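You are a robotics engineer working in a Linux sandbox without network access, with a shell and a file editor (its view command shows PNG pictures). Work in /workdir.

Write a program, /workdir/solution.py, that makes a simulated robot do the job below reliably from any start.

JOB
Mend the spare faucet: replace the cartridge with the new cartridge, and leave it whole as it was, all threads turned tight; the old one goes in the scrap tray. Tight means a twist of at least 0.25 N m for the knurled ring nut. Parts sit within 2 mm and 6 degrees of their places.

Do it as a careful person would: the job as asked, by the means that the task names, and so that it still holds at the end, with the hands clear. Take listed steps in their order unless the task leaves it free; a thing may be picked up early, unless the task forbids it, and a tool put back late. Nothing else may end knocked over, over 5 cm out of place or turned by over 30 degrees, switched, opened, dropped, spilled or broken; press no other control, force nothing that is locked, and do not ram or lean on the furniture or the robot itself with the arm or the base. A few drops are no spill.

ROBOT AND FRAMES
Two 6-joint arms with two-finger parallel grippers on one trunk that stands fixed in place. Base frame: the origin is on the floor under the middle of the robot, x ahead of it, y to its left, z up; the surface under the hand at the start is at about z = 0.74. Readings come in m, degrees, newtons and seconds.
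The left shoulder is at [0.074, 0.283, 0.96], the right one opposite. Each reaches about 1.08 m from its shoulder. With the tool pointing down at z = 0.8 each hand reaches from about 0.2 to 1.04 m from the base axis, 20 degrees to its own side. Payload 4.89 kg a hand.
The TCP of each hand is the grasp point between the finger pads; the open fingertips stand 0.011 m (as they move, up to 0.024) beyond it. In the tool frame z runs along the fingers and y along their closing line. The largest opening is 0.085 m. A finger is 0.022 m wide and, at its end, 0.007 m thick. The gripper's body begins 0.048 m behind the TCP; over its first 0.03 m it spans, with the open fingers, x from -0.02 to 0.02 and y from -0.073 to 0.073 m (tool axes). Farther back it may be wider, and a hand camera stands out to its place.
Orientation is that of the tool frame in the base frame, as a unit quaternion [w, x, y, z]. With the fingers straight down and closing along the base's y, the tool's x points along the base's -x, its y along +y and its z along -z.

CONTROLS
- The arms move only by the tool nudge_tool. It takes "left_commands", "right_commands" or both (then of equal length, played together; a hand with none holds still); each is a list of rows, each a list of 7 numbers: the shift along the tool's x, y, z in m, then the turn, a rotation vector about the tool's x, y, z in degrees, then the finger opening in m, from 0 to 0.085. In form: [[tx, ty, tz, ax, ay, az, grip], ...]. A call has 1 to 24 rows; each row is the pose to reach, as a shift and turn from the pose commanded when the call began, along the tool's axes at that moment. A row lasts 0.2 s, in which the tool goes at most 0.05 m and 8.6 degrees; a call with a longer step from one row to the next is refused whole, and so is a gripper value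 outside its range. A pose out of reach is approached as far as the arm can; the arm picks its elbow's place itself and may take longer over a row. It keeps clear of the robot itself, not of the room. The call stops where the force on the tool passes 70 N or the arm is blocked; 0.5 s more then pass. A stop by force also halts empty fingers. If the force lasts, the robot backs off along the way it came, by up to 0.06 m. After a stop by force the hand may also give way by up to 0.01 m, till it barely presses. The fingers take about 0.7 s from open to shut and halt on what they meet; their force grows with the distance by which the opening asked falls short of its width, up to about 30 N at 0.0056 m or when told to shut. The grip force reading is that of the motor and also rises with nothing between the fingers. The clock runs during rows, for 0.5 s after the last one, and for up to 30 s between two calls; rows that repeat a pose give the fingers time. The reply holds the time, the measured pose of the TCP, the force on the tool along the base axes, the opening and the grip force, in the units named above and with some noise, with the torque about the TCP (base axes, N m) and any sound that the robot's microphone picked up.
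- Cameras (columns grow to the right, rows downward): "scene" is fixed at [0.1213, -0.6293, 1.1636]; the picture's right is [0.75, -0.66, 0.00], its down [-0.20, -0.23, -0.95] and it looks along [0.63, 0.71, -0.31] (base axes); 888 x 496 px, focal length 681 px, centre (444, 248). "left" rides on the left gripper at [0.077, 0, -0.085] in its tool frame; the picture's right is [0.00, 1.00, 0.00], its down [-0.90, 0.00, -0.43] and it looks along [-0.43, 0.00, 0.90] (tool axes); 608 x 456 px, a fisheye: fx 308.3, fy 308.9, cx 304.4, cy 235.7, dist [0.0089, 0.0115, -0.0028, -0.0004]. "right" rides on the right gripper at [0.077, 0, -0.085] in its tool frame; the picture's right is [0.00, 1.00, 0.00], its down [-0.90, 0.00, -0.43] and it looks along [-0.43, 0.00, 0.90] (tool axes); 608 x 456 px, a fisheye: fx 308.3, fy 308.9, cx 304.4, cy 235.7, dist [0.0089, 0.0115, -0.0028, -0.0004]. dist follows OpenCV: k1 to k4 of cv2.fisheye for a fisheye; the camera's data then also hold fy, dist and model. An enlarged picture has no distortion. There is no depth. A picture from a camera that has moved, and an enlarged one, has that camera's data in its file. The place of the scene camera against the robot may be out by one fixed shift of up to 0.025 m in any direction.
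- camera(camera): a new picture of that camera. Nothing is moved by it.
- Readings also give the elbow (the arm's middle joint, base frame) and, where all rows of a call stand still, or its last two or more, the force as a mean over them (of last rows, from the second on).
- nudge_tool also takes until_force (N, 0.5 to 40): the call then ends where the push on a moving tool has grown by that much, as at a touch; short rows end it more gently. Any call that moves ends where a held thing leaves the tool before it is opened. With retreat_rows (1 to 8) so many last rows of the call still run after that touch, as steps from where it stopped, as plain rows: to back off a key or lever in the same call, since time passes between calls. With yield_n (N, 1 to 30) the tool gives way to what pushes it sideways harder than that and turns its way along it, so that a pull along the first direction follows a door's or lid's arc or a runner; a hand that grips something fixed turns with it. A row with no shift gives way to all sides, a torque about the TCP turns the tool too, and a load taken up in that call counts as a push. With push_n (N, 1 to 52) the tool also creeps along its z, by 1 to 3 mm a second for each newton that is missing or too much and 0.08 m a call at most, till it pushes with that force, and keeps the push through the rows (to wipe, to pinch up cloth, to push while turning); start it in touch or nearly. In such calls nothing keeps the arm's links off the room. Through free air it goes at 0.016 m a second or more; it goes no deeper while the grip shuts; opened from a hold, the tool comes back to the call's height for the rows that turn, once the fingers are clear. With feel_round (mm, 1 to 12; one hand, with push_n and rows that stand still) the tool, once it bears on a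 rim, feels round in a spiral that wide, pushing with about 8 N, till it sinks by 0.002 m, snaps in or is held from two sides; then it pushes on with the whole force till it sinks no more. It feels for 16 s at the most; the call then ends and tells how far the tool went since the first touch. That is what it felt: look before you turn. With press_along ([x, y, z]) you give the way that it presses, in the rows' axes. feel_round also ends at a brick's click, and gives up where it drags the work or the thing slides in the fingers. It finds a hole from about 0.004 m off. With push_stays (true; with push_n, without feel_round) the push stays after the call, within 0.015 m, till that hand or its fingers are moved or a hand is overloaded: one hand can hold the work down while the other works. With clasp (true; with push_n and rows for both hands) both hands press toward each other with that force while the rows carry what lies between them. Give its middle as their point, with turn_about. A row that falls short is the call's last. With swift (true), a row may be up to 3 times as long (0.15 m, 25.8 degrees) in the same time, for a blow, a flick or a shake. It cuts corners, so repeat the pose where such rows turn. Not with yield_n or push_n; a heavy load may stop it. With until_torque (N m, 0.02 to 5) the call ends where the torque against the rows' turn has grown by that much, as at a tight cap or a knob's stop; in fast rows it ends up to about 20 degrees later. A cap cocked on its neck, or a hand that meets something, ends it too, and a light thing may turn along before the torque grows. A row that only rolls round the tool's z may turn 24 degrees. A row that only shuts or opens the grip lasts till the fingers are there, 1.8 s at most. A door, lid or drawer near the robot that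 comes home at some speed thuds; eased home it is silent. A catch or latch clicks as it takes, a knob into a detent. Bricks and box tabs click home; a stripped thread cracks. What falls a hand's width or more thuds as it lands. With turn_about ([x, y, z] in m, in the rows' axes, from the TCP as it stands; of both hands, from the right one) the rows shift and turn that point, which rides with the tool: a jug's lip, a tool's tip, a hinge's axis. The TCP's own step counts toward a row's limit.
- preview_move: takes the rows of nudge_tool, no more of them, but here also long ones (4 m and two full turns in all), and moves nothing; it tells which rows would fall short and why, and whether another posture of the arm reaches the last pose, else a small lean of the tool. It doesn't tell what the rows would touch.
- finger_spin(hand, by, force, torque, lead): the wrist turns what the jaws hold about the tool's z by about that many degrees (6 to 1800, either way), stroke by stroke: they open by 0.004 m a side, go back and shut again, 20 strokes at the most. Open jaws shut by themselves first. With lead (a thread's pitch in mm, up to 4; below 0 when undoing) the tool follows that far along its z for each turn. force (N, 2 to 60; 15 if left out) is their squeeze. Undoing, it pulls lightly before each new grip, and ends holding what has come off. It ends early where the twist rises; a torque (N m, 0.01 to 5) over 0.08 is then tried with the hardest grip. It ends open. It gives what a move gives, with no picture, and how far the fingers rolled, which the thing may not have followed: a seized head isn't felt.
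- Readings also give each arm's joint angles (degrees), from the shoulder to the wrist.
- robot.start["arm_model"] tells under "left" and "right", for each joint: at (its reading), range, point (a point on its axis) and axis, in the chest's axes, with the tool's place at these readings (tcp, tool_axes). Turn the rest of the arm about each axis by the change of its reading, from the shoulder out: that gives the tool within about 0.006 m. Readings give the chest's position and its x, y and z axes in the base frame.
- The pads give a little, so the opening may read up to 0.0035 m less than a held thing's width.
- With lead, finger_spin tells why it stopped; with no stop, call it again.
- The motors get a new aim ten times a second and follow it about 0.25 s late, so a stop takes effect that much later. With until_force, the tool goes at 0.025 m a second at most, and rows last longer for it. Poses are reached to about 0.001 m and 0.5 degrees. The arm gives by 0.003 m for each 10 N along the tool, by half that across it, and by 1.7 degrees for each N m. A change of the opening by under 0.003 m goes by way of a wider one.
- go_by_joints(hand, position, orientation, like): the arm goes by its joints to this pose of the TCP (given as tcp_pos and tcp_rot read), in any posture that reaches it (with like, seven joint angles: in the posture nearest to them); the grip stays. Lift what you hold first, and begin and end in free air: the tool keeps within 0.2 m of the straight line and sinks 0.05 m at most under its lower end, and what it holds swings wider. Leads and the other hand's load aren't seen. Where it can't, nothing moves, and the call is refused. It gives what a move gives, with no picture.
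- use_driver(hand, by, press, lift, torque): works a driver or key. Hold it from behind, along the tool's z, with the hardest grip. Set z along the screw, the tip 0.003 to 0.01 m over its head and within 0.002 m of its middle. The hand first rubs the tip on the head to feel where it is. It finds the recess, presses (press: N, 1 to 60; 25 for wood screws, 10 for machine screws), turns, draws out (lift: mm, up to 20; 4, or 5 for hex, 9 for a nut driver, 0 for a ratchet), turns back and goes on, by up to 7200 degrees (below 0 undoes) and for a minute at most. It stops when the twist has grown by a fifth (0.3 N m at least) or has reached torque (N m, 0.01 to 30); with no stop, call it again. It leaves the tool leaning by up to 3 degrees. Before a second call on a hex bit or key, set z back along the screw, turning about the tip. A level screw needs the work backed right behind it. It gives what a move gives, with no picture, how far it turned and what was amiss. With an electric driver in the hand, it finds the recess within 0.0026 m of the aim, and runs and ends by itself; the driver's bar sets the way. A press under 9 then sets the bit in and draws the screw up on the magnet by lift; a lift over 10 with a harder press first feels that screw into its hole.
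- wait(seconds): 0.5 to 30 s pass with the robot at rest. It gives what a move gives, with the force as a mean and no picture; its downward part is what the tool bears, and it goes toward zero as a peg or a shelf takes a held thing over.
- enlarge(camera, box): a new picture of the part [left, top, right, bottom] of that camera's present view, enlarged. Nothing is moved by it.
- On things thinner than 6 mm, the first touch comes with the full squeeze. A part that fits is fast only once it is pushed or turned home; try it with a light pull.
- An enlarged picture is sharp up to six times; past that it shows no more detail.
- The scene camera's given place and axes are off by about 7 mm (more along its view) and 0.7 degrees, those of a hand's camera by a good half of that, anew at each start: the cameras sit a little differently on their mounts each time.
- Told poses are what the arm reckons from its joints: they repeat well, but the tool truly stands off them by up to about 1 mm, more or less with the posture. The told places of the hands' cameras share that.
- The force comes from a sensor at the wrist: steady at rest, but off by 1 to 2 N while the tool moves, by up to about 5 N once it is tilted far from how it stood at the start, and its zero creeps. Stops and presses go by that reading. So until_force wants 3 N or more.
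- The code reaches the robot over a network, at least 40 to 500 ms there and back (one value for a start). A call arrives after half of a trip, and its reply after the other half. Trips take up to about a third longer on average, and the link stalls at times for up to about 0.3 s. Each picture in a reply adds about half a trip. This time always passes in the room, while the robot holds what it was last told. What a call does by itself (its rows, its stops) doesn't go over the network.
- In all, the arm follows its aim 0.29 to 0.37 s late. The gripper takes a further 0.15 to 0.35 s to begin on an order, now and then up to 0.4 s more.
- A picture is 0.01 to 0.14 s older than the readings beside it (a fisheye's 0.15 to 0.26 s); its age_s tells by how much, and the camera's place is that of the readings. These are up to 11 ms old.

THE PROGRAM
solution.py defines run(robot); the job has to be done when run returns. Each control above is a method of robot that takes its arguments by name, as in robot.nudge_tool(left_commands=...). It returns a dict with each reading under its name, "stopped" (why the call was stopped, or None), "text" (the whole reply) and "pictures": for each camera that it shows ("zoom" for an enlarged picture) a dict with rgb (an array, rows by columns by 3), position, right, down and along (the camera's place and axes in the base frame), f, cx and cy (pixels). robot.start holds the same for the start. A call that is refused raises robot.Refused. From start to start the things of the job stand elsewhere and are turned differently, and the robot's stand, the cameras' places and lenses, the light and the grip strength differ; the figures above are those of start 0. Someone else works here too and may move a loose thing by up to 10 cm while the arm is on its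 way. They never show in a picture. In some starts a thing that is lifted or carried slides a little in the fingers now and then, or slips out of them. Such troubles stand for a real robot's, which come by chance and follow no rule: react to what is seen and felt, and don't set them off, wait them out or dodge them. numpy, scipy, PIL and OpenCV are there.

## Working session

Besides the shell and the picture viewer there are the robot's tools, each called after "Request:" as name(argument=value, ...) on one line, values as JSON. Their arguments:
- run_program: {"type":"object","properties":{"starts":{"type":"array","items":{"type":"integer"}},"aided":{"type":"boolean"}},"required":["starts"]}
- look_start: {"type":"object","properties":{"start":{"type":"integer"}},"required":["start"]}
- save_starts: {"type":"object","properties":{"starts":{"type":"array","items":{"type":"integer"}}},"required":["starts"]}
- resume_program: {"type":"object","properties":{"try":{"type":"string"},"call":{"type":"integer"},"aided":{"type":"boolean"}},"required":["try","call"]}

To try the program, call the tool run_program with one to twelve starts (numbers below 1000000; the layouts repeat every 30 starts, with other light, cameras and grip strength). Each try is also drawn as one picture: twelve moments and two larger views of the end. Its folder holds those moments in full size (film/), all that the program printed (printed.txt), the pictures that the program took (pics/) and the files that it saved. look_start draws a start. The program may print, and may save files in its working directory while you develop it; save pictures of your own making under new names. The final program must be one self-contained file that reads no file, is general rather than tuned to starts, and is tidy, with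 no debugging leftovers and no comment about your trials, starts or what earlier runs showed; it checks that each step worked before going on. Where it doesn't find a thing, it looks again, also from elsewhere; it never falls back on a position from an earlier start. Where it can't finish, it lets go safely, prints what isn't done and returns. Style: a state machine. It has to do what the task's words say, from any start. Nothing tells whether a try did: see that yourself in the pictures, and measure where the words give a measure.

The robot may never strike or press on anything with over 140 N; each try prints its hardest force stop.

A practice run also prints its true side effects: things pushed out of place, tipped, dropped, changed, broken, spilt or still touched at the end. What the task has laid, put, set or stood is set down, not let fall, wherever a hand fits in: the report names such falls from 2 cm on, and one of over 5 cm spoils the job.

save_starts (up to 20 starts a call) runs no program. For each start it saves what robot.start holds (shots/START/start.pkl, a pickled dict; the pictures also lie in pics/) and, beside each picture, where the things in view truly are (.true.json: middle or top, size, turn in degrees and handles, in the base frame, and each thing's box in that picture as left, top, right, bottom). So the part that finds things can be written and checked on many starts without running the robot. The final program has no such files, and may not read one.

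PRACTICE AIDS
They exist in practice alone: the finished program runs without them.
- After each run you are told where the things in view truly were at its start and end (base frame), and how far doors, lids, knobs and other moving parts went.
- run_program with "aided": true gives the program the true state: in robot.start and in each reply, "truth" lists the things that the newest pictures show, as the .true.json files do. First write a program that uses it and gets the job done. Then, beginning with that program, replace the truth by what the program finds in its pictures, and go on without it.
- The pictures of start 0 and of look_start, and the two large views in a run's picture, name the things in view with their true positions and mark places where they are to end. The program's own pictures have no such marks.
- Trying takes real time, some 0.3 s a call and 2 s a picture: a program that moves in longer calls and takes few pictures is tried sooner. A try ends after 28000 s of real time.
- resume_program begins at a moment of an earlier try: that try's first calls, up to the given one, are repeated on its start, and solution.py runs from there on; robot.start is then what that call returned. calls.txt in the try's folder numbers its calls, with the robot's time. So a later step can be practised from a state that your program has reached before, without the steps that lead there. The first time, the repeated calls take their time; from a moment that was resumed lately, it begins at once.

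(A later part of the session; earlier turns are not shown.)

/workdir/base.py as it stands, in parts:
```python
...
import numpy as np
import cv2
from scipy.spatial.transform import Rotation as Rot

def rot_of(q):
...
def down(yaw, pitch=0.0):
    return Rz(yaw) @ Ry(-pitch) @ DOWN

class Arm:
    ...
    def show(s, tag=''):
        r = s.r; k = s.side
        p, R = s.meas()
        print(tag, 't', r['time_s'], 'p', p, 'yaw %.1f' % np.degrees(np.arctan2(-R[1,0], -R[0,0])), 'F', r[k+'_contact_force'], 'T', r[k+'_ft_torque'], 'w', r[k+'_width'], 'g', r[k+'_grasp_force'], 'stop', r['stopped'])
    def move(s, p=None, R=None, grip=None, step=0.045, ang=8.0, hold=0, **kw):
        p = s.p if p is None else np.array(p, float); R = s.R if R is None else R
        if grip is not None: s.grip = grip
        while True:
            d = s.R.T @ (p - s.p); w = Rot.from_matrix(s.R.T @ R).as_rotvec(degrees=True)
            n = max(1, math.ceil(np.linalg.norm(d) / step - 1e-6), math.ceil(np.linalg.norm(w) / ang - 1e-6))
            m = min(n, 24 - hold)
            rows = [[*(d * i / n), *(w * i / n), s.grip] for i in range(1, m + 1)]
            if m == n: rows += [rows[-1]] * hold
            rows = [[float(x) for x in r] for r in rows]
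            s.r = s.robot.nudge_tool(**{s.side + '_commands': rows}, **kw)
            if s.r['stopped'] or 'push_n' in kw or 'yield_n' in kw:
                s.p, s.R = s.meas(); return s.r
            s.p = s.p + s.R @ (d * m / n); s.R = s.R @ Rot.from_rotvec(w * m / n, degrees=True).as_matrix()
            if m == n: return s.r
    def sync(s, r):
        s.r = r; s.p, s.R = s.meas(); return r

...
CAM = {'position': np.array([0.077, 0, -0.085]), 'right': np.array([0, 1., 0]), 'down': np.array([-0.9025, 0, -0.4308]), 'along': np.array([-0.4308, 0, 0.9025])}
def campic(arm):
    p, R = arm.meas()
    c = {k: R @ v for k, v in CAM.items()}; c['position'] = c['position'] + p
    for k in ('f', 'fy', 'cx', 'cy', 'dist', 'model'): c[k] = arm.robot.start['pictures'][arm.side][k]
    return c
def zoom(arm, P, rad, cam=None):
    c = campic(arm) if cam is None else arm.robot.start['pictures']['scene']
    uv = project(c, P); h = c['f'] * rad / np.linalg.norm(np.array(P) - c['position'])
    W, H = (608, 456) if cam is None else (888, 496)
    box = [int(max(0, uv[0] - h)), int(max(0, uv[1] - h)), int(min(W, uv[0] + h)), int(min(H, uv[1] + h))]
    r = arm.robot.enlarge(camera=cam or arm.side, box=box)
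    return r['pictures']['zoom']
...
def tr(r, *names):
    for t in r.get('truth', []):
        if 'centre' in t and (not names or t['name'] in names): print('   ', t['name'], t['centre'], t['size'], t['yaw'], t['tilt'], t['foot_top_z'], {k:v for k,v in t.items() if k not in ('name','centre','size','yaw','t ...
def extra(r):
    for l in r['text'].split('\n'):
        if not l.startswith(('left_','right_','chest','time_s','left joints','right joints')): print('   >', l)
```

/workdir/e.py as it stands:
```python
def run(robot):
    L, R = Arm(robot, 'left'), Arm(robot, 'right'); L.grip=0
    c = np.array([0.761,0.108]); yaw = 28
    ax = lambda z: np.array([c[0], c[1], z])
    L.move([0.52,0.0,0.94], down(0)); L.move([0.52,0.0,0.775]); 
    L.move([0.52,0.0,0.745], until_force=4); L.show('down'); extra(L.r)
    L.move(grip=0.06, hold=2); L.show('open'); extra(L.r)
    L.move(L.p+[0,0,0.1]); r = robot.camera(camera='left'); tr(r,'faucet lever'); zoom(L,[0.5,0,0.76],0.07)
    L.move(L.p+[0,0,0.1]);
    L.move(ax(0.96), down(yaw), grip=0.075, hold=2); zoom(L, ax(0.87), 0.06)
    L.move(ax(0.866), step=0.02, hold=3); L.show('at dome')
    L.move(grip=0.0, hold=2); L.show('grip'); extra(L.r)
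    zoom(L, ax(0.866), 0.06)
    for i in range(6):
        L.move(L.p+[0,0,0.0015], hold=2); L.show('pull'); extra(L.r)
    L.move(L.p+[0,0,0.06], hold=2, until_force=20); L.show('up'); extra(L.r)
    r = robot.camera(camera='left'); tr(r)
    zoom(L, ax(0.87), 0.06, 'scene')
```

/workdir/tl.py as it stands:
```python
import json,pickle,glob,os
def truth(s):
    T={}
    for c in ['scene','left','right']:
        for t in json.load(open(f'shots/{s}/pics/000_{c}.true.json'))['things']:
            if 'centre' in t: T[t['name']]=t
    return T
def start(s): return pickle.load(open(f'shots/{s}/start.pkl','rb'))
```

```bash
cd /workdir; python3 - <<'E'
s=open('base.py').read()
s=s.replace("""    for k in ('f', 'fy', 'cx', 'cy', 'dist', 'model'): c[k] = arm.robot.start['pictures'][arm.side][k]
""","""    c.update({'f': 308.3, 'cx': 304.4, 'cy': 235.7, 'fy': 308.9, 'dist': [0.0089, 0.0115, -0.0028, -0.0004], 'model': 'fisheye'})
""")
s=s.replace("""    c = campic(arm) if cam is None else arm.robot.start['pictures']['scene']
""","""    if cam and not SC: SC.update(arm.robot.start['pictures'].get('scene') or arm.robot.camera(camera='scene')['pictures']['scene'])
    c = campic(arm) if cam is None else SC
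""")
s=s.replace("def campic","SC = {}\ndef campic")
s=s.replace("import cv2\n","import cv2\nnp.set_printoptions(precision=4, suppress=True, linewidth=200)\n")
open('base.py','w').write(s)
E
cat base.py e.py > solution.py; python3 -c "
from tl import *
for s in range(20):
    d=start(s)
    print([ (round(d['pictures'][c]['f'],1),d['pictures'][c]['cx'],d['pictures'][c]['cy'],d['pictures'][c]['rgb'].shape) for c in ('left','right','scene')], d['pictures']['left']['dist'])
"
```

```text
[(308.3, 304.4, 235.7, (456, 608, 3)), (308.3, 304.4, 235.7, (456, 608, 3)), (681.4, 444.0, 248.0, (496, 888, 3))] [ 0.0089  0.0115 -0.0028 -0.0004]
[(308.3, 304.4, 235.7, (456, 608, 3)), (308.3, 304.4, 235.7, (456, 608, 3)), (681.4, 444.0, 248.0, (496, 888, 3))] [ 0.0089  0.0115 -0.0028 -0.0004]
[(308.3, 304.4, 235.7, (456, 608, 3)), (308.3, 304.4, 235.7, (456, 608, 3)), (681.4, 444.0, 248.0, (496, 888, 3))] [ 0.0089  0.0115 -0.0028 -0.0004]
[(308.3, 304.4, 235.7, (456, 608, 3)), (308.3, 304.4, 235.7, (456, 608, 3)), (681.4, 444.0, 248.0, (496, 888, 3))] [ 0.0089  0.0115 -0.0028 -0.0004]
[(308.3, 304.4, 235.7, (456, 608, 3)), (308.3, 304.4, 235.7, (456, 608, 3)), (681.4, 444.0, 248.0, (496, 888, 3))] [ 0.0089  0.0115 -0.0028 -0.0004]
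[(308.3, 304.4, 235.7, (456, 608, 3)), (308.3, 304.4, 235.7, (456, 608, 3)), (681.4, 444.0, 248.0, (496, 888, 3))] [ 0.0089  0.0115 -0.0028 -0.0004]
[(308.3, 304.4, 235.7, (456, 608, 3)), (308.3, 304.4, 235.7, (456, 608, 3)), (681.4, 444.0, 248.0, (496, 888, 3))] [ 0.0089  0.0115 -0.0028 -0.0004]
[(308.3, 304.4, 235.7, (456, 608, 3)), (308.3, 304.4, 235.7, (456, 608, 3)), (681.4, 444.0, 248.0, (496, 888, 3))] [ 0.0089  0.0115 -0.0028 -0.0004]
[(308.3, 304.4, 235.7, (456, 608, 3)), (308.3, 304.4, 235.7, (456, 608, 3)), (681.4, 444.0, 248.0, (496, 888, 3))] [ 0.0089  0.0115 -0.0028 -0.0004]
[(308.3, 304.4, 235.7, (456, 608, 3)), (308.3, 304.4, 235.7, (456, 608, 3)), (681.4, 444.0, 248.0, (496, 888, 3))] [ 0.0089  0.0115 -0.0028 -0.0004]
[(308.3, 304.4, 235.7, (456, 608, 3)), (308.3, 304.4, 235.7, (456, 608, 3)), (681.4, 444.0, 248.0, (496, 888, 3))] [ 0.0089  0.0115 -0.0028 -0.0004]
[(308.3, 304.4, 235.7, (456, 608, 3)), (308.3, 304.4, 235.7, (456, 608, 3)), (681.4, 444.0, 248.0, (496, 888, 3))] [ 0.0089  0.0115 -0.0028 -0.0004]
[(308.3, 304.4, 235.7, (456, 608, 3)), (308.3, 304.4, 235.7, (456, 608, 3)), (681.4, 444.0, 248.0, (496, 888, 3))] [ 0.0089  0.0115 -0.0028 -0.0004]
[(308.3, 304.4, 235.7, (456, 608, 3)), (308.3, 304.4, 235.7, (456, 608, 3)), (681.4, 444.0, 248.0, (496, 888, 3))] [ 0.0089  0.0115 -0.0028 -0.0004]
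[(308.3, 304.4, 235.7, (456, 608, 3)), (308.3, 304.4, 235.7, (456, 608, 3)), (681.4, 444.0, 248.0, (496, 888, 3))] [ 0.0089  0.0115 -0.0028 -0.0004]
[(308.3, 304.4, 235.7, (456, 608, 3)), (308.3, 304.4, 235.7, (456, 608, 3)), (681.4, 444.0, 248.0, (496, 888, 3))] [ 0.0089  0.0115 -0.0028 -0.0004]
[(308.3, 304.4, 235.7, (456, 608, 3)), (308.3, 304.4, 235.7, (456, 608, 3)), (650.5, 444.0, 248.0, (496, 888, 3))] [ 0.0089  0.0115 -0.0028 -0.0004]
[(308.3, 304.4, 235.7, (456, 608, 3)), (308.3, 304.4, 235.7, (456, 608, 3)), (681.4, 444.0, 248.0, (496, 888, 3))] [ 0.0089  0.0115 -0.0028 -0.0004]
[(308.3, 304.4, 235.7, (456, 608, 3)), (308.3, 304.4, 235.7, (456, 608, 3)), (609.8, 444.0, 248.0, (496, 888, 3))] [ 0.0089  0.0115 -0.0028 -0.0004]
[(308.3, 304.4, 235.7, (456, 608, 3)), (308.3, 304.4, 235.7, (456, 608, 3)), (669.7, 444.0, 248.0, (496, 888, 3))] [ 0.0089  0.0115 -0.0028 -0.0004]
```

Request:
resume_program(try="runs/005_start0", call=19, aided=true)

```text
start 0: the program ran to its end; ended at 72 s after 23 calls; force stops 0; side effects: mixer dome is still touched; picture: runs/007_start0/film.png
truly, at the start (base frame, m): spare faucet middle [0.723, 0.088, 0.796], turned -62.0 degrees; new cartridge middle [0.67, 0.293, 0.779], turned -26.0 degrees; faucet dome middle [0.761, 0.108, 0.857], turned -62.0 degrees; faucet lever middle [0.731, 0.093, 0.889], turned -62.0 degrees; scrap tray top [0.728, -0.297, 0.744], turned -87.0 degrees; parts tray middle [0.684, 0.366, 0.746], turned -95.0 degrees; scrap tray middle [0.728, -0.297, 0.75], turned -87.0 degrees
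truly, at the end (base frame, m): spare faucet middle [0.723, 0.088, 0.796], turned -62.0 degrees; new cartridge middle [0.67, 0.293, 0.779], turned -26.0 degrees; knurled ring nut middle [0.761, 0.108, 0.855], turned -62.0 degrees; faucet dome middle [0.761, 0.108, 0.925], turned -62.0 degrees; faucet lever middle [0.478, 0.216, 0.751], turned -6.0 degrees; cartridge middle [0.761, 0.108, 0.859], turned -62.0 degrees; scrap tray top [0.728, -0.297, 0.744], turned -87.0 degrees; spare faucet leaflet middle [0.976, 0.027, 0.873], turned -90.0 degrees; parts tray middle [0.684, 0.366, 0.746], turned -95.0 degrees; scrap tray middle [0.728, -0.297, 0.75], turned -87.0 degrees
down t 41.7 p [0.52   0.0004 0.7638] yaw 0.1 F [0.4, 0.0, 2.0] T [0.02, 0.05, 0.02] w 0.0 g 24.2 stop stopped in row 5 (left hand): the force on the tool changed by as much as was asked; the commanded pose now lies on the row's line, as far along as the tool got
   > stopped in row 5 (left hand): the force on the tool changed by as much as was asked; the commanded pose now lies on the row's line, as far along as the tool got
open t 44.1 p [0.5199 0.0004 0.7639] yaw 0.1 F [-0.3, -0.1, 1.3] T [0.02, -0.05, 0.03] w 0.0597 g 0.1 stop None
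    faucet lever [0.478, 0.216, 0.751] [0.044, 0.11, 0.022] -6.0 180 [0.74, 0.762] {}
at dome t 53.9 p [0.7607 0.1074 0.8663] yaw 28.1 F [0.0, -0.2, 0.6] T [0.05, 0.0, 0.03] w 0.0749 g 0.0 stop None
grip t 56.1 p [0.7603 0.1083 0.8667] yaw 28.1 F [-2.6, 2.0, 1.1] T [0.13, 0.09, -0.02] w 0.0521 g 29.7 stop None
pull t 58.2 p [0.7603 0.1083 0.8667] yaw 28.1 F [-2.2, 2.3, -0.4] T [0.06, 0.04, -0.04] w 0.0521 g 29.6 stop None
pull t 60.0 p [0.7605 0.1076 0.8689] yaw 28.1 F [-0.7, 0.0, 0.4] T [0.08, -0.01, 0.0] w 0.0521 g 29.4 stop None
   > heard: pop
pull t 61.5 p [0.7608 0.1078 0.8707] yaw 28.1 F [0.6, -0.1, 0.1] T [0.02, 0.08, 0.0] w 0.0521 g 29.7 stop None
pull t 63.1 p [0.7608 0.1077 0.8719] yaw 28.1 F [0.0, 0.2, -0.4] T [-0.02, -0.01, 0.0] w 0.0521 g 29.8 stop None
pull t 64.7 p [0.7606 0.1078 0.8738] yaw 28.1 F [-0.1, -0.6, 0.1] T [0.1, -0.02, -0.02] w 0.0521 g 29.9 stop None
pull t 66.3 p [0.7608 0.1078 0.8747] yaw 28.1 F [0.0, -0.7, 0.4] T [0.11, 0.01, -0.02] w 0.0521 g 29.9 stop None
up t 70.2 p [0.7606 0.1079 0.9349] yaw 28.1 F [-0.1, 0.0, -0.6] T [0.0, -0.03, -0.01] w 0.0521 g 29.9 stop None
    spare faucet [0.723, 0.088, 0.796] [0.17, 0.175, 0.112] -62.0 0 [0.74, 0.852] {}
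    new cartridge [0.67, 0.293, 0.779] [0.04, 0.035, 0.07] -26.0 0 [0.744, 0.814] {}
    knurled ring nut [0.761, 0.108, 0.855] [0.047, 0.047, 0.018] -62.0 0 [0.846, 0.864] {}
    faucet dome [0.761, 0.108, 0.925] [0.052, 0.052, 0.033] -62.0 0 [0.908, 0.941] {}
    faucet lever [0.478, 0.216, 0.751] [0.044, 0.11, 0.022] -6.0 180 [0.74, 0.762] {}
    cartridge [0.761, 0.108, 0.859] [0.04, 0.035, 0.07] -62.0 0 [0.824, 0.894] {}
    spare faucet leaflet [0.976, 0.027, 0.873] [0.42, 0.193, 0.265] -90.0 0 [0.74, 1.005] {}
    parts tray [0.684, 0.366, 0.746] [0.26, 0.33, 0.013] -95.0 0 [0.74, 0.753] {}
    scrap tray [0.728, -0.297, 0.75] [0.13, 0.11, 0.02] -87.0 0 [0.74, 0.76] {}
```

```bash
cd /workdir; cat runs/007_start0/calls.txt; echo; cat runs/006_start0/calls.txt | tail -8; head -5 runs/007_start0/printed.txt; ls runs/007_start0/pics runs/007_start0/film
```

```text
1 2.1 s nudge_tool
2 5.0 s nudge_tool
3 5.2 s camera
4 5.8 s enlarge
5 8.7 s nudge_tool
6 9.1 s enlarge
7 11.4 s nudge_tool
8 11.8 s enlarge
9 13.5 s nudge_tool
10 15.2 s nudge_tool
11 16.8 s nudge_tool
12 18.6 s nudge_tool
13 20.3 s nudge_tool
14 21.9 s nudge_tool
15 23.5 s nudge_tool
16 25.2 s nudge_tool
17 26.8 s nudge_tool
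18 28.4 s nudge_tool
19 30.0 s nudge_tool
20 32.2 s nudge_tool
21 33.3 s nudge_tool
22 41.7 s nudge_tool
23 44.1 s nudge_tool
24 45.7 s nudge_tool
25 46.0 s camera
26 46.5 s enlarge
27 48.2 s nudge_tool
28 50.9 s nudge_tool
29 51.2 s enlarge
30 53.9 s nudge_tool
31 56.1 s nudge_tool
32 56.4 s enlarge
33 58.2 s nudge_tool
34 60.0 s nudge_tool
35 61.5 s nudge_tool
36 63.1 s nudge_tool
37 64.7 s nudge_tool
38 66.3 s nudge_tool
39 70.2 s nudge_tool
40 70.5 s camera
41 71.0 s camera
42 71.5 s enlarge

18 28.4 s nudge_tool
19 30.0 s nudge_tool
20 32.2 s nudge_tool
21 34.1 s nudge_tool
22 35.9 s nudge_tool
23 37.9 s nudge_tool
24 39.5 s nudge_tool
25 39.9 s camera
down t 41.7 p [0.52   0.0004 0.7638] yaw 0.1 F [0.4, 0.0, 2.0] T [0.02, 0.05, 0.02] w 0.0 g 24.2 stop stopped in row 5 (left hand): the force on the tool changed by as much as was asked; the commanded pose now lies on the row's line, as far along as the tool got
   > stopped in row 5 (left hand): the force on the tool changed by as much as was asked; the commanded pose now lies on the row's line, as far along as the tool got
open t 44.1 p [0.5199 0.0004 0.7639] yaw 0.1 F [-0.3, -0.1, 1.3] T [0.02, -0.05, 0.03] w 0.0597 g 0.1 stop None
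    faucet lever [0.478, 0.216, 0.751] [0.044, 0.11, 0.022] -6.0 180 [0.74, 0.762] {}
at dome t 53.9 p [0.7607 0.1074 0.8663] yaw 28.1 F [0.0, -0.2, 0.6] T [0.05, 0.0, 0.03] w 0.0749 g 0.0 stop None
runs/007_start0/film:
00_28s.png
01_42s.png
02_42s.png
03_48s.png
04_54s.png
05_54s.png
06_60s.png
07_60s.png
08_66s.png
09_71s.png
10_71s.png
11_72s.png

runs/007_start0/pics:
033_left.json
033_left.png
034_zoom.json
034_zoom.png
038_zoom.json
038_zoom.png
042_zoom.json
042_zoom.png
052_left.json
052_left.png
053_scene.json
053_scene.png
054_zoom.json
054_zoom.png
```

View /workdir/runs/007_start0/film.png

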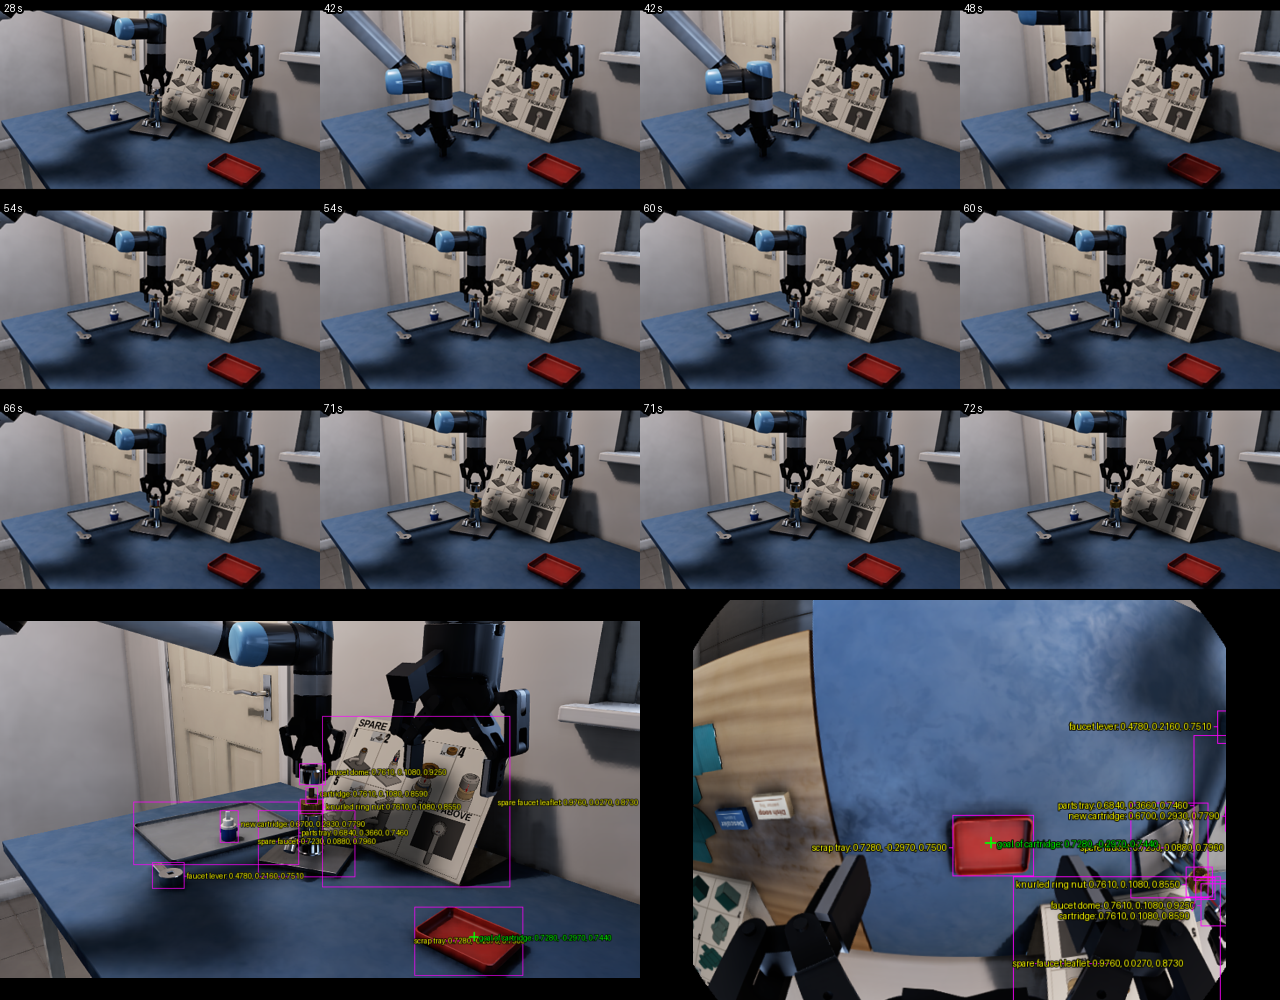

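```bash
cd /workdir; python3 - <<'E'
s=open('base.py').read()
s=s.replace("""            if s.r['stopped'] or 'push_n'""","""            if s.r['stopped'] or 'heard' in s.r['text']: s.show('      !'); extra(s.r)
            if s.r['stopped'] or 'push_n'""")
s=s.replace(""", 'stop', r['stopped'])""",")")
open('base.py','w').write(s)
E
cat > e.py <<'E'
def run(robot):
    L, R = Arm(robot, 'left'), Arm(robot, 'right'); L.grip=0
    c = np.array([0.761,0.108]); yaw = 28
    ax = lambda z: np.array([c[0], c[1], z])
    L.move([0.52,0.0,0.94], down(0)); L.move([0.52,0.0,0.78]); 
    L.move([0.52,0.0,0.745], until_force=4); L.show('down')
    L.move(grip=0.07, hold=2); L.show('open')
    L.move(L.p+[0,0,0.1]); r = robot.camera(camera='left'); tr(r,'faucet dome'); zoom(L,[0.52,0,0.76],0.05)
    L.move(L.p+[0,0,0.1]);
    L.move(ax(0.96), down(yaw), grip=0.07, hold=2); zoom(L, ax(0.86), 0.05)
    L.move(ax(0.868), step=0.02, hold=3); L.show('at nut')
    zoom(L, ax(0.86), 0.06)
    L.move(grip=0.0, hold=2); L.show('grip')
    zoom(L, ax(0.86), 0.06, 'scene')
    r = L.sync(robot.finger_spin(hand='left', by=-180, force=30, lead=-1.5)); L.show('spin'); extra(r); 
    r = robot.camera(camera='left'); tr(r)
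    zoom(L, ax(0.86), 0.06, 'scene')
E
cat base.py e.py > solution.py
```

```text
(no output)
```

Request:
resume_program(try="runs/007_start0", call=39, aided=true)

```text
start 0: the program ran to its end; ended at 90 s after 18 calls; force stops 0; side effects: none; picture: runs/008_start0/film.png
truly, at the start (base frame, m): spare faucet middle [0.723, 0.088, 0.796], turned -62.0 degrees; new cartridge middle [0.67, 0.293, 0.779], turned -26.0 degrees; faucet dome middle [0.761, 0.108, 0.857], turned -62.0 degrees; faucet lever middle [0.731, 0.093, 0.889], turned -62.0 degrees; scrap tray top [0.728, -0.297, 0.744], turned -87.0 degrees; parts tray middle [0.684, 0.366, 0.746], turned -95.0 degrees; scrap tray middle [0.728, -0.297, 0.75], turned -87.0 degrees
truly, at the end (base frame, m): spare faucet middle [0.494, 0.0, 0.796], turned -90.0 degrees; new cartridge middle [0.67, 0.293, 0.779], turned -26.0 degrees; faucet dome middle [0.537, 0.0, 0.858], turned -90.0 degrees; faucet lever middle [0.382, 0.001, 0.751], turned -133.0 degrees; cartridge middle [0.537, 0.0, 0.859], turned -90.0 degrees; scrap tray top [0.728, -0.297, 0.744], turned -87.0 degrees; spare faucet leaflet middle [0.976, 0.027, 0.873], turned -90.0 degrees; parts tray middle [0.684, 0.366, 0.746], turned -95.0 degrees; scrap tray middle [0.728, -0.297, 0.75], turned -87.0 degrees
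      ! t 65.8 p [ 0.5191 -0.0004  0.9487] yaw 0.0 F [0.1, -0.3, 0.4] T [0.04, 0.01, -0.01] w 0.0 g 22.1
   > stopped in row 6 (left hand): the held thing left the tool; the commanded pose is now the measured one
      ! t 66.8 p [ 0.5194 -0.0002  0.9488] yaw 0.0 F [-0.2, 0.2, 0.3] T [-0.02, -0.04, 0.0] w 0.0 g 22.8
   > stopped in row 1 (left hand): the held thing left the tool; the commanded pose is now the measured one
      ! t 70.2 p [ 0.5199 -0.0003  0.8975] yaw 0.0 F [-0.2, -0.1, 1.2] T [0.03, 0.01, 0.04] w 0.0 g 20.2
   > stopped in row 2 (left hand): the force on the tool changed by as much as was asked; the commanded pose now lies on the row's line, as far along as the tool got
down t 70.2 p [ 0.5199 -0.0003  0.8975] yaw 0.0 F [-0.2, -0.1, 1.2] T [0.03, 0.01, 0.04] w 0.0 g 20.2
open t 72.4 p [ 0.52   -0.0003  0.8975] yaw 0.0 F [-0.2, 0.0, 0.4] T [0.01, -0.05, 0.04] w 0.0703 g 0.1
    faucet dome [0.537, 0.0, 0.858] [0.052, 0.052, 0.033] -90.0 0 [0.841, 0.874] {}
at nut t 82.7 p [0.7611 0.1084 0.8682] yaw 28.1 F [0.3, 0.1, 0.8] T [0.0, 0.05, 0.04] w 0.0703 g 0.2
grip t 85.6 p [0.7611 0.1084 0.8683] yaw 28.1 F [0.4, 0.4, 0.8] T [-0.05, 0.07, 0.02] w 0.0 g 24.1
spin t 89.1 p [0.7611 0.1084 0.8683] yaw 28.1 F [0.4, 0.3, 0.8] T [-0.03, 0.05, 0.01] w 0.0 g 23.8
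   > fingers rolled: 0.0
   > strokes: 0
   > stopped: the jaws are shut, and hold nothing
    spare faucet [0.494, 0.0, 0.796] [0.17, 0.175, 0.112] -90.0 0 [0.74, 0.852] {}
    new cartridge [0.67, 0.293, 0.779] [0.04, 0.035, 0.07] -26.0 0 [0.744, 0.814] {}
    faucet dome [0.537, 0.0, 0.858] [0.052, 0.052, 0.033] -90.0 0 [0.841, 0.874] {}
    faucet lever [0.382, 0.001, 0.751] [0.044, 0.11, 0.022] -133.0 0 [0.74, 0.762] {}
    cartridge [0.537, 0.0, 0.859] [0.04, 0.035, 0.07] -90.0 0 [0.824, 0.894] {}
    spare faucet leaflet [0.976, 0.027, 0.873] [0.42, 0.193, 0.265] -90.0 0 [0.74, 1.005] {}
    parts tray [0.684, 0.366, 0.746] [0.26, 0.33, 0.013] -95.0 0 [0.74, 0.753] {}
    scrap tray [0.728, -0.297, 0.75] [0.13, 0.11, 0.02] -87.0 0 [0.74, 0.76] {}
```

View /workdir/runs/008_start0/film.png

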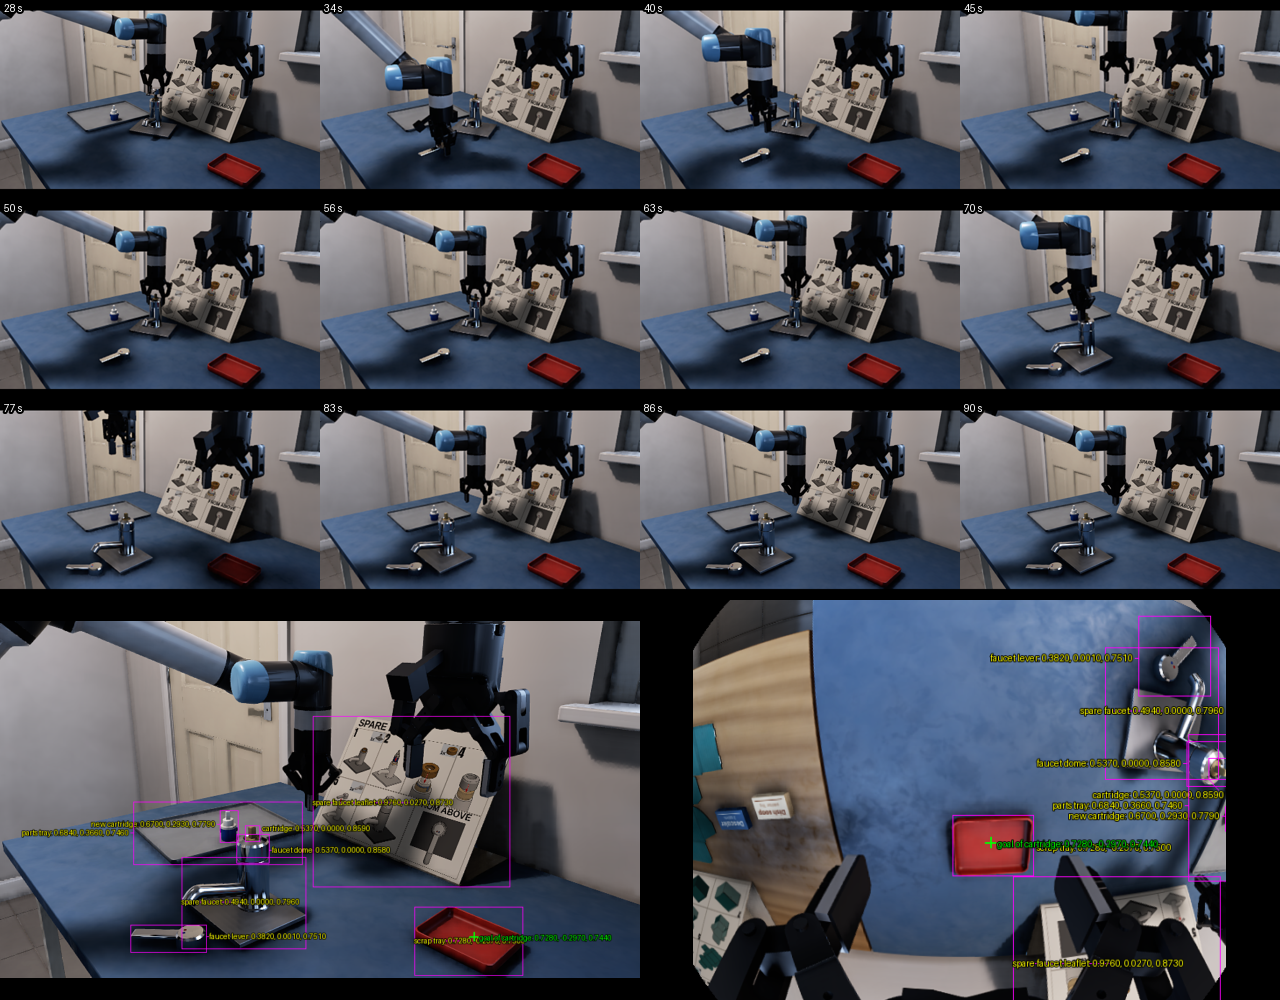

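```bash
cd /workdir; sed -n 18,45p runs/008_start0/calls.txt
```

```text
18 28.4 s nudge_tool
19 30.0 s nudge_tool
20 32.2 s nudge_tool
21 34.1 s nudge_tool
22 36.0 s nudge_tool
23 38.1 s nudge_tool
24 39.8 s nudge_tool
25 40.0 s camera
26 40.5 s enlarge
27 42.3 s nudge_tool
28 44.9 s nudge_tool
29 45.2 s enlarge
30 48.0 s nudge_tool
31 50.1 s nudge_tool
32 50.4 s enlarge
33 52.3 s nudge_tool
34 54.0 s nudge_tool
35 55.6 s nudge_tool
36 57.2 s nudge_tool
37 58.8 s nudge_tool
38 60.4 s nudge_tool
39 62.9 s nudge_tool
40 65.8 s nudge_tool
41 66.8 s nudge_tool
42 70.2 s nudge_tool
43 72.4 s nudge_tool
44 74.0 s nudge_tool
45 74.3 s camera
```

```bash
cd /workdir; cat > e.py <<'E'
def run(robot):
    T = {t['name']: t for t in robot.start['truth'] if 'centre' in t}
    L, R = Arm(robot, 'left'), Arm(robot, 'right')
    R.move([0.55,-0.35,1.05], down(0))
    c = np.array(T['faucet dome']['centre']); yaw = T['faucet dome']['yaw']+90
    ax = lambda z: np.array([c[0], c[1], z])
    def pull(n):
        for i in range(n):
            L.move(L.p+[0,0,0.001], hold=3); L.show('pull')
            if 'pop' in L.r['text']: break
    L.move(ax(0.98), down(yaw), grip=0.06)
    L.move(ax(0.897), step=0.02, hold=3); L.show('at lever')
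    L.move(grip=0.0, hold=2); L.show('grip')
    pull(12)
    L.move(L.p+[0,0,0.03], hold=2); L.show('up')
    r = robot.camera(camera='left'); tr(r,'faucet lever','spare faucet')
    L.move([0.42,0.2,0.94], down(0)); L.move([0.42,0.2,0.77]); 
    L.move([0.42,0.2,0.745], until_force=4); L.show('down')
    L.move(grip=0.06, hold=2); L.show('open')
    L.move(L.p+[0,0,0.1]); r = robot.camera(camera='left'); tr(r,'faucet lever','spare faucet')
    L.move(L.p+[0,0,0.1]);
    L.move(ax(0.96), down(yaw), grip=0.07, hold=2)
    L.move(ax(0.868), step=0.02, hold=3); L.show('at dome')
    L.move(grip=0.0, hold=2); L.show('grip')
    pull(14)
    r = robot.camera(camera='left'); tr(r,'faucet dome','spare faucet')
    zoom(L, ax(0.86), 0.06, 'scene')
E
cat base.py e.py > solution.py
```

```text
(no output)
```

Request:
run_program(starts=[0,1,2], aided=true)

```text
start 0: the program ran to its end; ended at 44 s after 23 calls; force stops 1, the hardest at 70 N; side effects: mixer dome is still touched; picture: runs/009_start0/film.png
truly, at the start (base frame, m): spare faucet middle [0.723, 0.088, 0.796], turned -62.0 degrees; new cartridge middle [0.67, 0.293, 0.779], turned -26.0 degrees; faucet dome middle [0.761, 0.108, 0.857], turned -62.0 degrees; faucet lever middle [0.731, 0.093, 0.889], turned -62.0 degrees; scrap tray top [0.728, -0.297, 0.744], turned -87.0 degrees; parts tray middle [0.684, 0.366, 0.746], turned -95.0 degrees; scrap tray middle [0.728, -0.297, 0.75], turned -87.0 degrees
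truly, at the end (base frame, m): spare faucet middle [0.723, 0.088, 0.796], turned -62.0 degrees; new cartridge middle [0.67, 0.293, 0.779], turned -26.0 degrees; knurled ring nut middle [0.761, 0.108, 0.855], turned -62.0 degrees; faucet dome middle [0.761, 0.108, 0.858], turned -62.0 degrees; faucet lever middle [0.387, 0.199, 0.751], turned -89.0 degrees; cartridge middle [0.761, 0.108, 0.859], turned -62.0 degrees; scrap tray top [0.728, -0.297, 0.744], turned -87.0 degrees; spare faucet leaflet middle [0.976, 0.027, 0.873], turned -90.0 degrees; parts tray middle [0.684, 0.366, 0.746], turned -95.0 degrees; scrap tray middle [0.728, -0.297, 0.75], turned -87.0 degrees
at lever t 7.2 p [0.761  0.1081 0.8971] yaw 28.1 F [0.5, -0.1, 0.8] T [0.03, 0.04, 0.02] w 0.0604 g 0.1
grip t 9.3 p [0.7607 0.1085 0.8973] yaw 28.1 F [-2.6, 2.0, 1.4] T [0.05, 0.04, 0.02] w 0.0436 g 29.9
pull t 11.1 p [0.7607 0.1085 0.8973] yaw 28.1 F [-2.2, 2.1, 0.9] T [0.03, 0.01, 0.02] w 0.0436 g 29.3
pull t 12.9 p [0.7607 0.1085 0.8973] yaw 28.1 F [-2.2, 1.8, -0.9] T [0.05, -0.08, 0.03] w 0.0436 g 29.9
      ! t 14.8 p [0.7613 0.1083 0.9   ] yaw 28.2 F [-1.8, 1.9, -1.0] T [0.04, 0.0, 0.0] w 0.0436 g 29.5
   > heard: pop
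pull t 14.8 p [0.7613 0.1083 0.9   ] yaw 28.2 F [-1.8, 1.9, -1.0] T [0.04, 0.0, 0.0] w 0.0436 g 29.5
up t 16.4 p [0.7614 0.1084 0.9301] yaw 28.2 F [-0.1, 0.4, -0.4] T [-0.05, -0.03, -0.01] w 0.0436 g 29.2
    spare faucet [0.723, 0.088, 0.796] [0.17, 0.175, 0.112] -62.0 0 [0.74, 0.852] {}
    faucet lever [0.732, 0.093, 0.922] [0.044, 0.11, 0.022] -62.0 0 [0.911, 0.933] {}
      ! t 23.0 p [0.4202 0.1997 0.7617] yaw 0.1 F [0.0, -0.7, 1.2] T [0.08, 0.03, 0.0] w 0.0436 g 29.2
   > stops so far: 1, the hardest at 70 N
   > stopped in row 1 (left hand): the force on the tool passed its limit at 70 N (the readings are from after the stop); the commanded pose is now the measured one
down t 23.0 p [0.4202 0.1997 0.7617] yaw 0.1 F [0.0, -0.7, 1.2] T [0.08, 0.03, 0.0] w 0.0436 g 29.2
open t 25.1 p [0.4202 0.1997 0.7617] yaw 0.1 F [0.0, 0.1, 0.4] T [0.01, -0.01, 0.01] w 0.0604 g 0.0
    spare faucet [0.723, 0.088, 0.796] [0.17, 0.175, 0.112] -62.0 0 [0.74, 0.852] {}
    faucet lever [0.387, 0.199, 0.751] [0.044, 0.11, 0.022] -89.0 0 [0.74, 0.762] {}
at dome t 34.5 p [0.7611 0.1084 0.8677] yaw 27.9 F [0.2, -0.3, 0.6] T [0.07, 0.02, 0.0] w 0.0703 g 0.0
grip t 37.4 p [0.761  0.1087 0.8679] yaw 27.9 F [0.2, -0.1, 0.8] T [0.01, 0.02, 0.01] w 0.0525 g 29.6
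pull t 40.1 p [0.761  0.1087 0.8679] yaw 27.9 F [0.3, -0.2, -1.5] T [0.0, 0.0, 0.02] w 0.0525 g 29.3
      ! t 42.9 p [0.7614 0.1086 0.8693] yaw 27.9 F [0.0, 0.1, 0.7] T [-0.02, -0.01, 0.0] w 0.0525 g 29.5
   > heard: pop
   > stops so far: 1, the hardest at 70 N
pull t 42.9 p [0.7614 0.1086 0.8693] yaw 27.9 F [0.0, 0.1, 0.7] T [-0.02, -0.01, 0.0] w 0.0525 g 29.5
    spare faucet [0.723, 0.088, 0.796] [0.17, 0.175, 0.112] -62.0 0 [0.74, 0.852] {}
    faucet dome [0.761, 0.108, 0.858] [0.052, 0.052, 0.033] -62.0 0 [0.842, 0.875] {}

start 1: the program ran to its end; ended at 37 s after 23 calls; force stops 0; side effects: mixer dome is still touched; picture: runs/009_start1/film.png
truly, at the start (base frame, m): spare faucet middle [0.712, 0.016, 0.796], turned -100.0 degrees; new cartridge middle [0.792, 0.4, 0.779], turned 143.0 degrees; faucet dome middle [0.754, 0.008, 0.857], turned -100.0 degrees; faucet lever middle [0.721, 0.014, 0.889], turned -100.0 degrees; cartridge middle [0.754, 0.008, 0.859], turned -100.0 degrees; scrap tray top [0.865, -0.271, 0.744], turned -68.0 degrees
truly, at the end (base frame, m): spare faucet middle [0.712, 0.016, 0.796], turned -100.0 degrees; new cartridge middle [0.792, 0.4, 0.779], turned 143.0 degrees; knurled ring nut middle [0.754, 0.008, 0.855], turned -100.0 degrees; faucet dome middle [0.753, 0.007, 0.859], turned -100.0 degrees; faucet lever middle [0.387, 0.2, 0.751], turned -90.0 degrees; cartridge middle [0.754, 0.008, 0.859], turned -100.0 degrees; scrap tray top [0.865, -0.271, 0.744], turned -68.0 degrees; spare faucet leaflet middle [0.974, 0.053, 0.873], turned -79.0 degrees; scrap tray middle [0.865, -0.271, 0.75], turned -68.0 degrees
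at lever t 5.9 p [0.7541 0.0082 0.8962] yaw -9.9 F [-0.6, 0.1, 0.5] T [-0.05, -0.08, 0.03] w 0.0605 g 0.1
grip t 7.8 p [0.754  0.0079 0.8965] yaw -9.9 F [-0.4, 0.2, 0.5] T [-0.09, -0.03, 0.04] w 0.0436 g 41.3
pull t 10.3 p [0.754  0.0079 0.8965] yaw -9.9 F [-0.7, 0.2, -1.9] T [-0.09, -0.07, 0.04] w 0.0436 g 41.0
      ! t 11.9 p [0.7542 0.0079 0.8991] yaw -9.9 F [-0.4, -0.2, -1.1] T [-0.01, -0.06, 0.02] w 0.0436 g 41.4
   > heard: pop
pull t 11.9 p [0.7542 0.0079 0.8991] yaw -9.9 F [-0.4, -0.2, -1.1] T [-0.01, -0.06, 0.02] w 0.0436 g 41.4
up t 14.2 p [0.7542 0.008  0.9289] yaw -9.9 F [-0.4, 0.2, -0.8] T [-0.07, -0.07, 0.01] w 0.0436 g 41.2
    spare faucet [0.712, 0.016, 0.796] [0.17, 0.175, 0.112] -100.0 0 [0.74, 0.852] {}
    faucet lever [0.721, 0.014, 0.921] [0.044, 0.11, 0.022] -100.0 0 [0.91, 0.932] {}
      ! t 19.8 p [0.4197 0.2005 0.7623] yaw 0.1 F [-0.5, 0.3, 1.2] T [-0.01, -0.05, 0.04] w 0.0436 g 41.0
   > stopped in row 1 (left hand): the force on the tool changed by as much as was asked; the commanded pose now lies on the row's line, as far along as the tool got
down t 19.8 p [0.4197 0.2005 0.7623] yaw 0.1 F [-0.5, 0.3, 1.2] T [-0.01, -0.05, 0.04] w 0.0436 g 41.0
open t 21.6 p [0.4197 0.2005 0.7624] yaw 0.1 F [-0.1, 0.1, 0.5] T [-0.05, -0.02, 0.03] w 0.0605 g 0.2
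    spare faucet [0.712, 0.016, 0.796] [0.17, 0.175, 0.112] -100.0 0 [0.74, 0.852] {}
    faucet lever [0.387, 0.2, 0.751] [0.044, 0.11, 0.022] -90.0 0 [0.74, 0.762] {}
at dome t 29.8 p [0.7543 0.0068 0.8676] yaw -10.0 F [-0.4, 0.0, 0.9] T [-0.03, -0.06, 0.03] w 0.0704 g 0.0
grip t 32.2 p [0.7544 0.0078 0.8679] yaw -10.0 F [1.1, 2.1, 0.4] T [0.19, -0.16, 0.03] w 0.0524 g 40.8
pull t 33.8 p [0.7544 0.0078 0.8679] yaw -10.0 F [1.0, 2.4, 0.4] T [0.15, -0.17, 0.03] w 0.0524 g 40.6
pull t 35.3 p [0.7544 0.0078 0.8679] yaw -10.0 F [1.5, 1.9, -1.5] T [0.17, -0.17, 0.04] w 0.0524 g 41.5
      ! t 36.9 p [0.7541 0.0072 0.8704] yaw -10.0 F [0.0, 0.4, -0.3] T [0.02, -0.09, 0.05] w 0.0524 g 41.1
   > heard: pop
pull t 36.9 p [0.7541 0.0072 0.8704] yaw -10.0 F [0.0, 0.4, -0.3] T [0.02, -0.09, 0.05] w 0.0524 g 41.1
    spare faucet [0.712, 0.016, 0.796] [0.17, 0.175, 0.112] -100.0 0 [0.74, 0.852] {}
    faucet dome [0.753, 0.007, 0.859] [0.052, 0.052, 0.033] -100.0 0 [0.842, 0.876] {}

start 2: the program ran to its end; ended at 33 s after 21 calls; force stops 0; side effects: mixer dome is still touched; picture: runs/009_start2/film.png
truly, at the start (base frame, m): spare faucet middle [0.555, 0.028, 0.796], turned -94.0 degrees; new cartridge middle [0.693, 0.107, 0.775], turned 102.0 degrees; faucet dome middle [0.598, 0.025, 0.857], turned -94.0 degrees; faucet lever middle [0.565, 0.027, 0.889], turned -94.0 degrees; scrap tray top [0.655, -0.282, 0.744], turned -83.0 degrees; parts tray middle [0.632, 0.349, 0.746], turned -82.0 degrees; scrap tray middle [0.655, -0.282, 0.75], turned -83.0 degrees; spare faucet leaflet middle [0.873, -0.079, 0.873], turned -94.0 degrees
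truly, at the end (base frame, m): spare faucet middle [0.555, 0.028, 0.796], turned -94.0 degrees; new cartridge middle [0.693, 0.107, 0.775], turned 102.0 degrees; knurled ring nut middle [0.598, 0.025, 0.855], turned -94.0 degrees; faucet dome middle [0.598, 0.025, 0.859], turned -94.0 degrees; faucet lever middle [0.387, 0.197, 0.751], turned -87.0 degrees; cartridge middle [0.598, 0.025, 0.859], turned -94.0 degrees; scrap tray top [0.655, -0.282, 0.744], turned -83.0 degrees; spare faucet leaflet middle [0.873, -0.079, 0.873], turned -94.0 degrees; scrap tray middle [0.655, -0.282, 0.75], turned -83.0 degrees; parts tray middle [0.632, 0.349, 0.746], turned -82.0 degrees
at lever t 5.9 p [0.5986 0.0248 0.8969] yaw -4.0 F [0.2, 0.3, 0.4] T [-0.02, 0.02, 0.02] w 0.0604 g 0.0
grip t 8.4 p [0.5986 0.0252 0.8971] yaw -4.0 F [-0.2, 0.5, 0.2] T [-0.05, -0.04, 0.01] w 0.0437 g 41.0
pull t 10.8 p [0.5986 0.0252 0.8971] yaw -4.0 F [-0.2, 0.0, -2.4] T [-0.03, -0.06, 0.01] w 0.0437 g 40.7
      ! t 12.4 p [0.5985 0.0252 0.9001] yaw -4.0 F [-0.3, 0.3, -1.7] T [-0.03, -0.06, -0.02] w 0.0437 g 40.9
   > heard: pop
pull t 12.4 p [0.5985 0.0252 0.9001] yaw -4.0 F [-0.3, 0.3, -1.7] T [-0.03, -0.06, -0.02] w 0.0437 g 40.9
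up t 14.5 p [0.5984 0.0252 0.9287] yaw -4.0 F [0.2, 0.8, -0.8] T [-0.11, 0.02, 0.0] w 0.0437 g 40.4
    spare faucet [0.555, 0.028, 0.796] [0.17, 0.175, 0.112] -94.0 0 [0.74, 0.852] {}
    faucet lever [0.565, 0.028, 0.92] [0.044, 0.11, 0.022] -94.0 0 [0.909, 0.931] {}
      ! t 19.6 p [0.4208 0.1999 0.7622] yaw -0.0 F [0.6, 0.0, 0.4] T [-0.02, -0.07, 0.01] w 0.0437 g 40.2
   > stopped in row 1 (left hand): the force on the tool changed by as much as was asked; the commanded pose now lies on the row's line, as far along as the tool got
down t 19.6 p [0.4208 0.1999 0.7622] yaw -0.0 F [0.6, 0.0, 0.4] T [-0.02, -0.07, 0.01] w 0.0437 g 40.2
open t 21.4 p [0.4207 0.1999 0.7622] yaw -0.0 F [0.4, 0.1, 0.5] T [0.0, 0.06, 0.0] w 0.0604 g 0.1
    spare faucet [0.555, 0.028, 0.796] [0.17, 0.175, 0.112] -94.0 0 [0.74, 0.852] {}
    faucet lever [0.387, 0.197, 0.751] [0.044, 0.11, 0.022] -87.0 0 [0.74, 0.762] {}
at dome t 28.8 p [0.5975 0.0251 0.8678] yaw -4.0 F [0.1, 0.1, -0.2] T [-0.01, 0.01, 0.0] w 0.0703 g 0.0
grip t 30.6 p [0.5975 0.0251 0.868 ] yaw -4.0 F [0.0, 0.5, 0.2] T [-0.05, -0.01, 0.01] w 0.0521 g 40.6
      ! t 33.0 p [0.5978 0.0251 0.8702] yaw -4.0 F [0.2, 0.5, -0.7] T [-0.06, 0.03, -0.01] w 0.0521 g 39.8
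   > heard: pop
pull t 33.0 p [0.5978 0.0251 0.8702] yaw -4.0 F [0.2, 0.5, -0.7] T [-0.06, 0.03, -0.01] w 0.0521 g 39.8
    spare faucet [0.555, 0.028, 0.796] [0.17, 0.175, 0.112] -94.0 0 [0.74, 0.852] {}
    faucet dome [0.598, 0.025, 0.859] [0.052, 0.052, 0.033] -94.0 0 [0.842, 0.875] {}
```

```bash
cd /workdir; tail -4 runs/009_start1/calls.txt; cat > e.py <<'E'
def run(robot):
    L, R = Arm(robot, 'left'), Arm(robot, 'right'); L.grip=0
    c = np.array([0.754,0.008]); yaw = -10
    ax = lambda z: np.array([c[0], c[1], z])
    L.move(L.p+[0,0,0.06], step=0.02); L.show('up')
    L.move([0.52,0.1,0.93], down(0), step=0.03); L.move([0.52,0.1,0.775], step=0.03); 
    L.move([0.52,0.1,0.757], step=0.001, until_force=4); L.show('down')
    L.move(grip=0.07, hold=2); L.show('open')
    L.move(L.p+[0,0,0.1]); r = robot.camera(camera='left'); tr(r,'faucet dome'); zoom(L,[0.52,0.1,0.76],0.05)
    L.move(L.p+[0,0,0.1]);
    L.move(ax(0.94), down(yaw), grip=0.065, hold=2); zoom(L, ax(0.86), 0.05)
    L.move(ax(0.869), step=0.02, hold=3); L.show('at nut')
    L.move(grip=0.0, hold=2); L.show('grip')
    zoom(L, ax(0.86), 0.06)
    zoom(L, ax(0.86), 0.06, 'scene')
    for i in range(3):
        r = L.sync(robot.finger_spin(hand='left', by=-270, force=30, lead=-1.5)); L.show('spin'); extra(r); 
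        r = robot.camera(camera='left'); tr(r,'knurled ring nut','spare faucet')
        if L.r['left_grasp_force']>5: break
    zoom(L, ax(0.86), 0.06, 'scene')
E
cat base.py e.py > solution.py
```

```text
20 35.3 s nudge_tool
21 36.9 s nudge_tool
22 37.0 s camera
23 37.1 s enlarge
```

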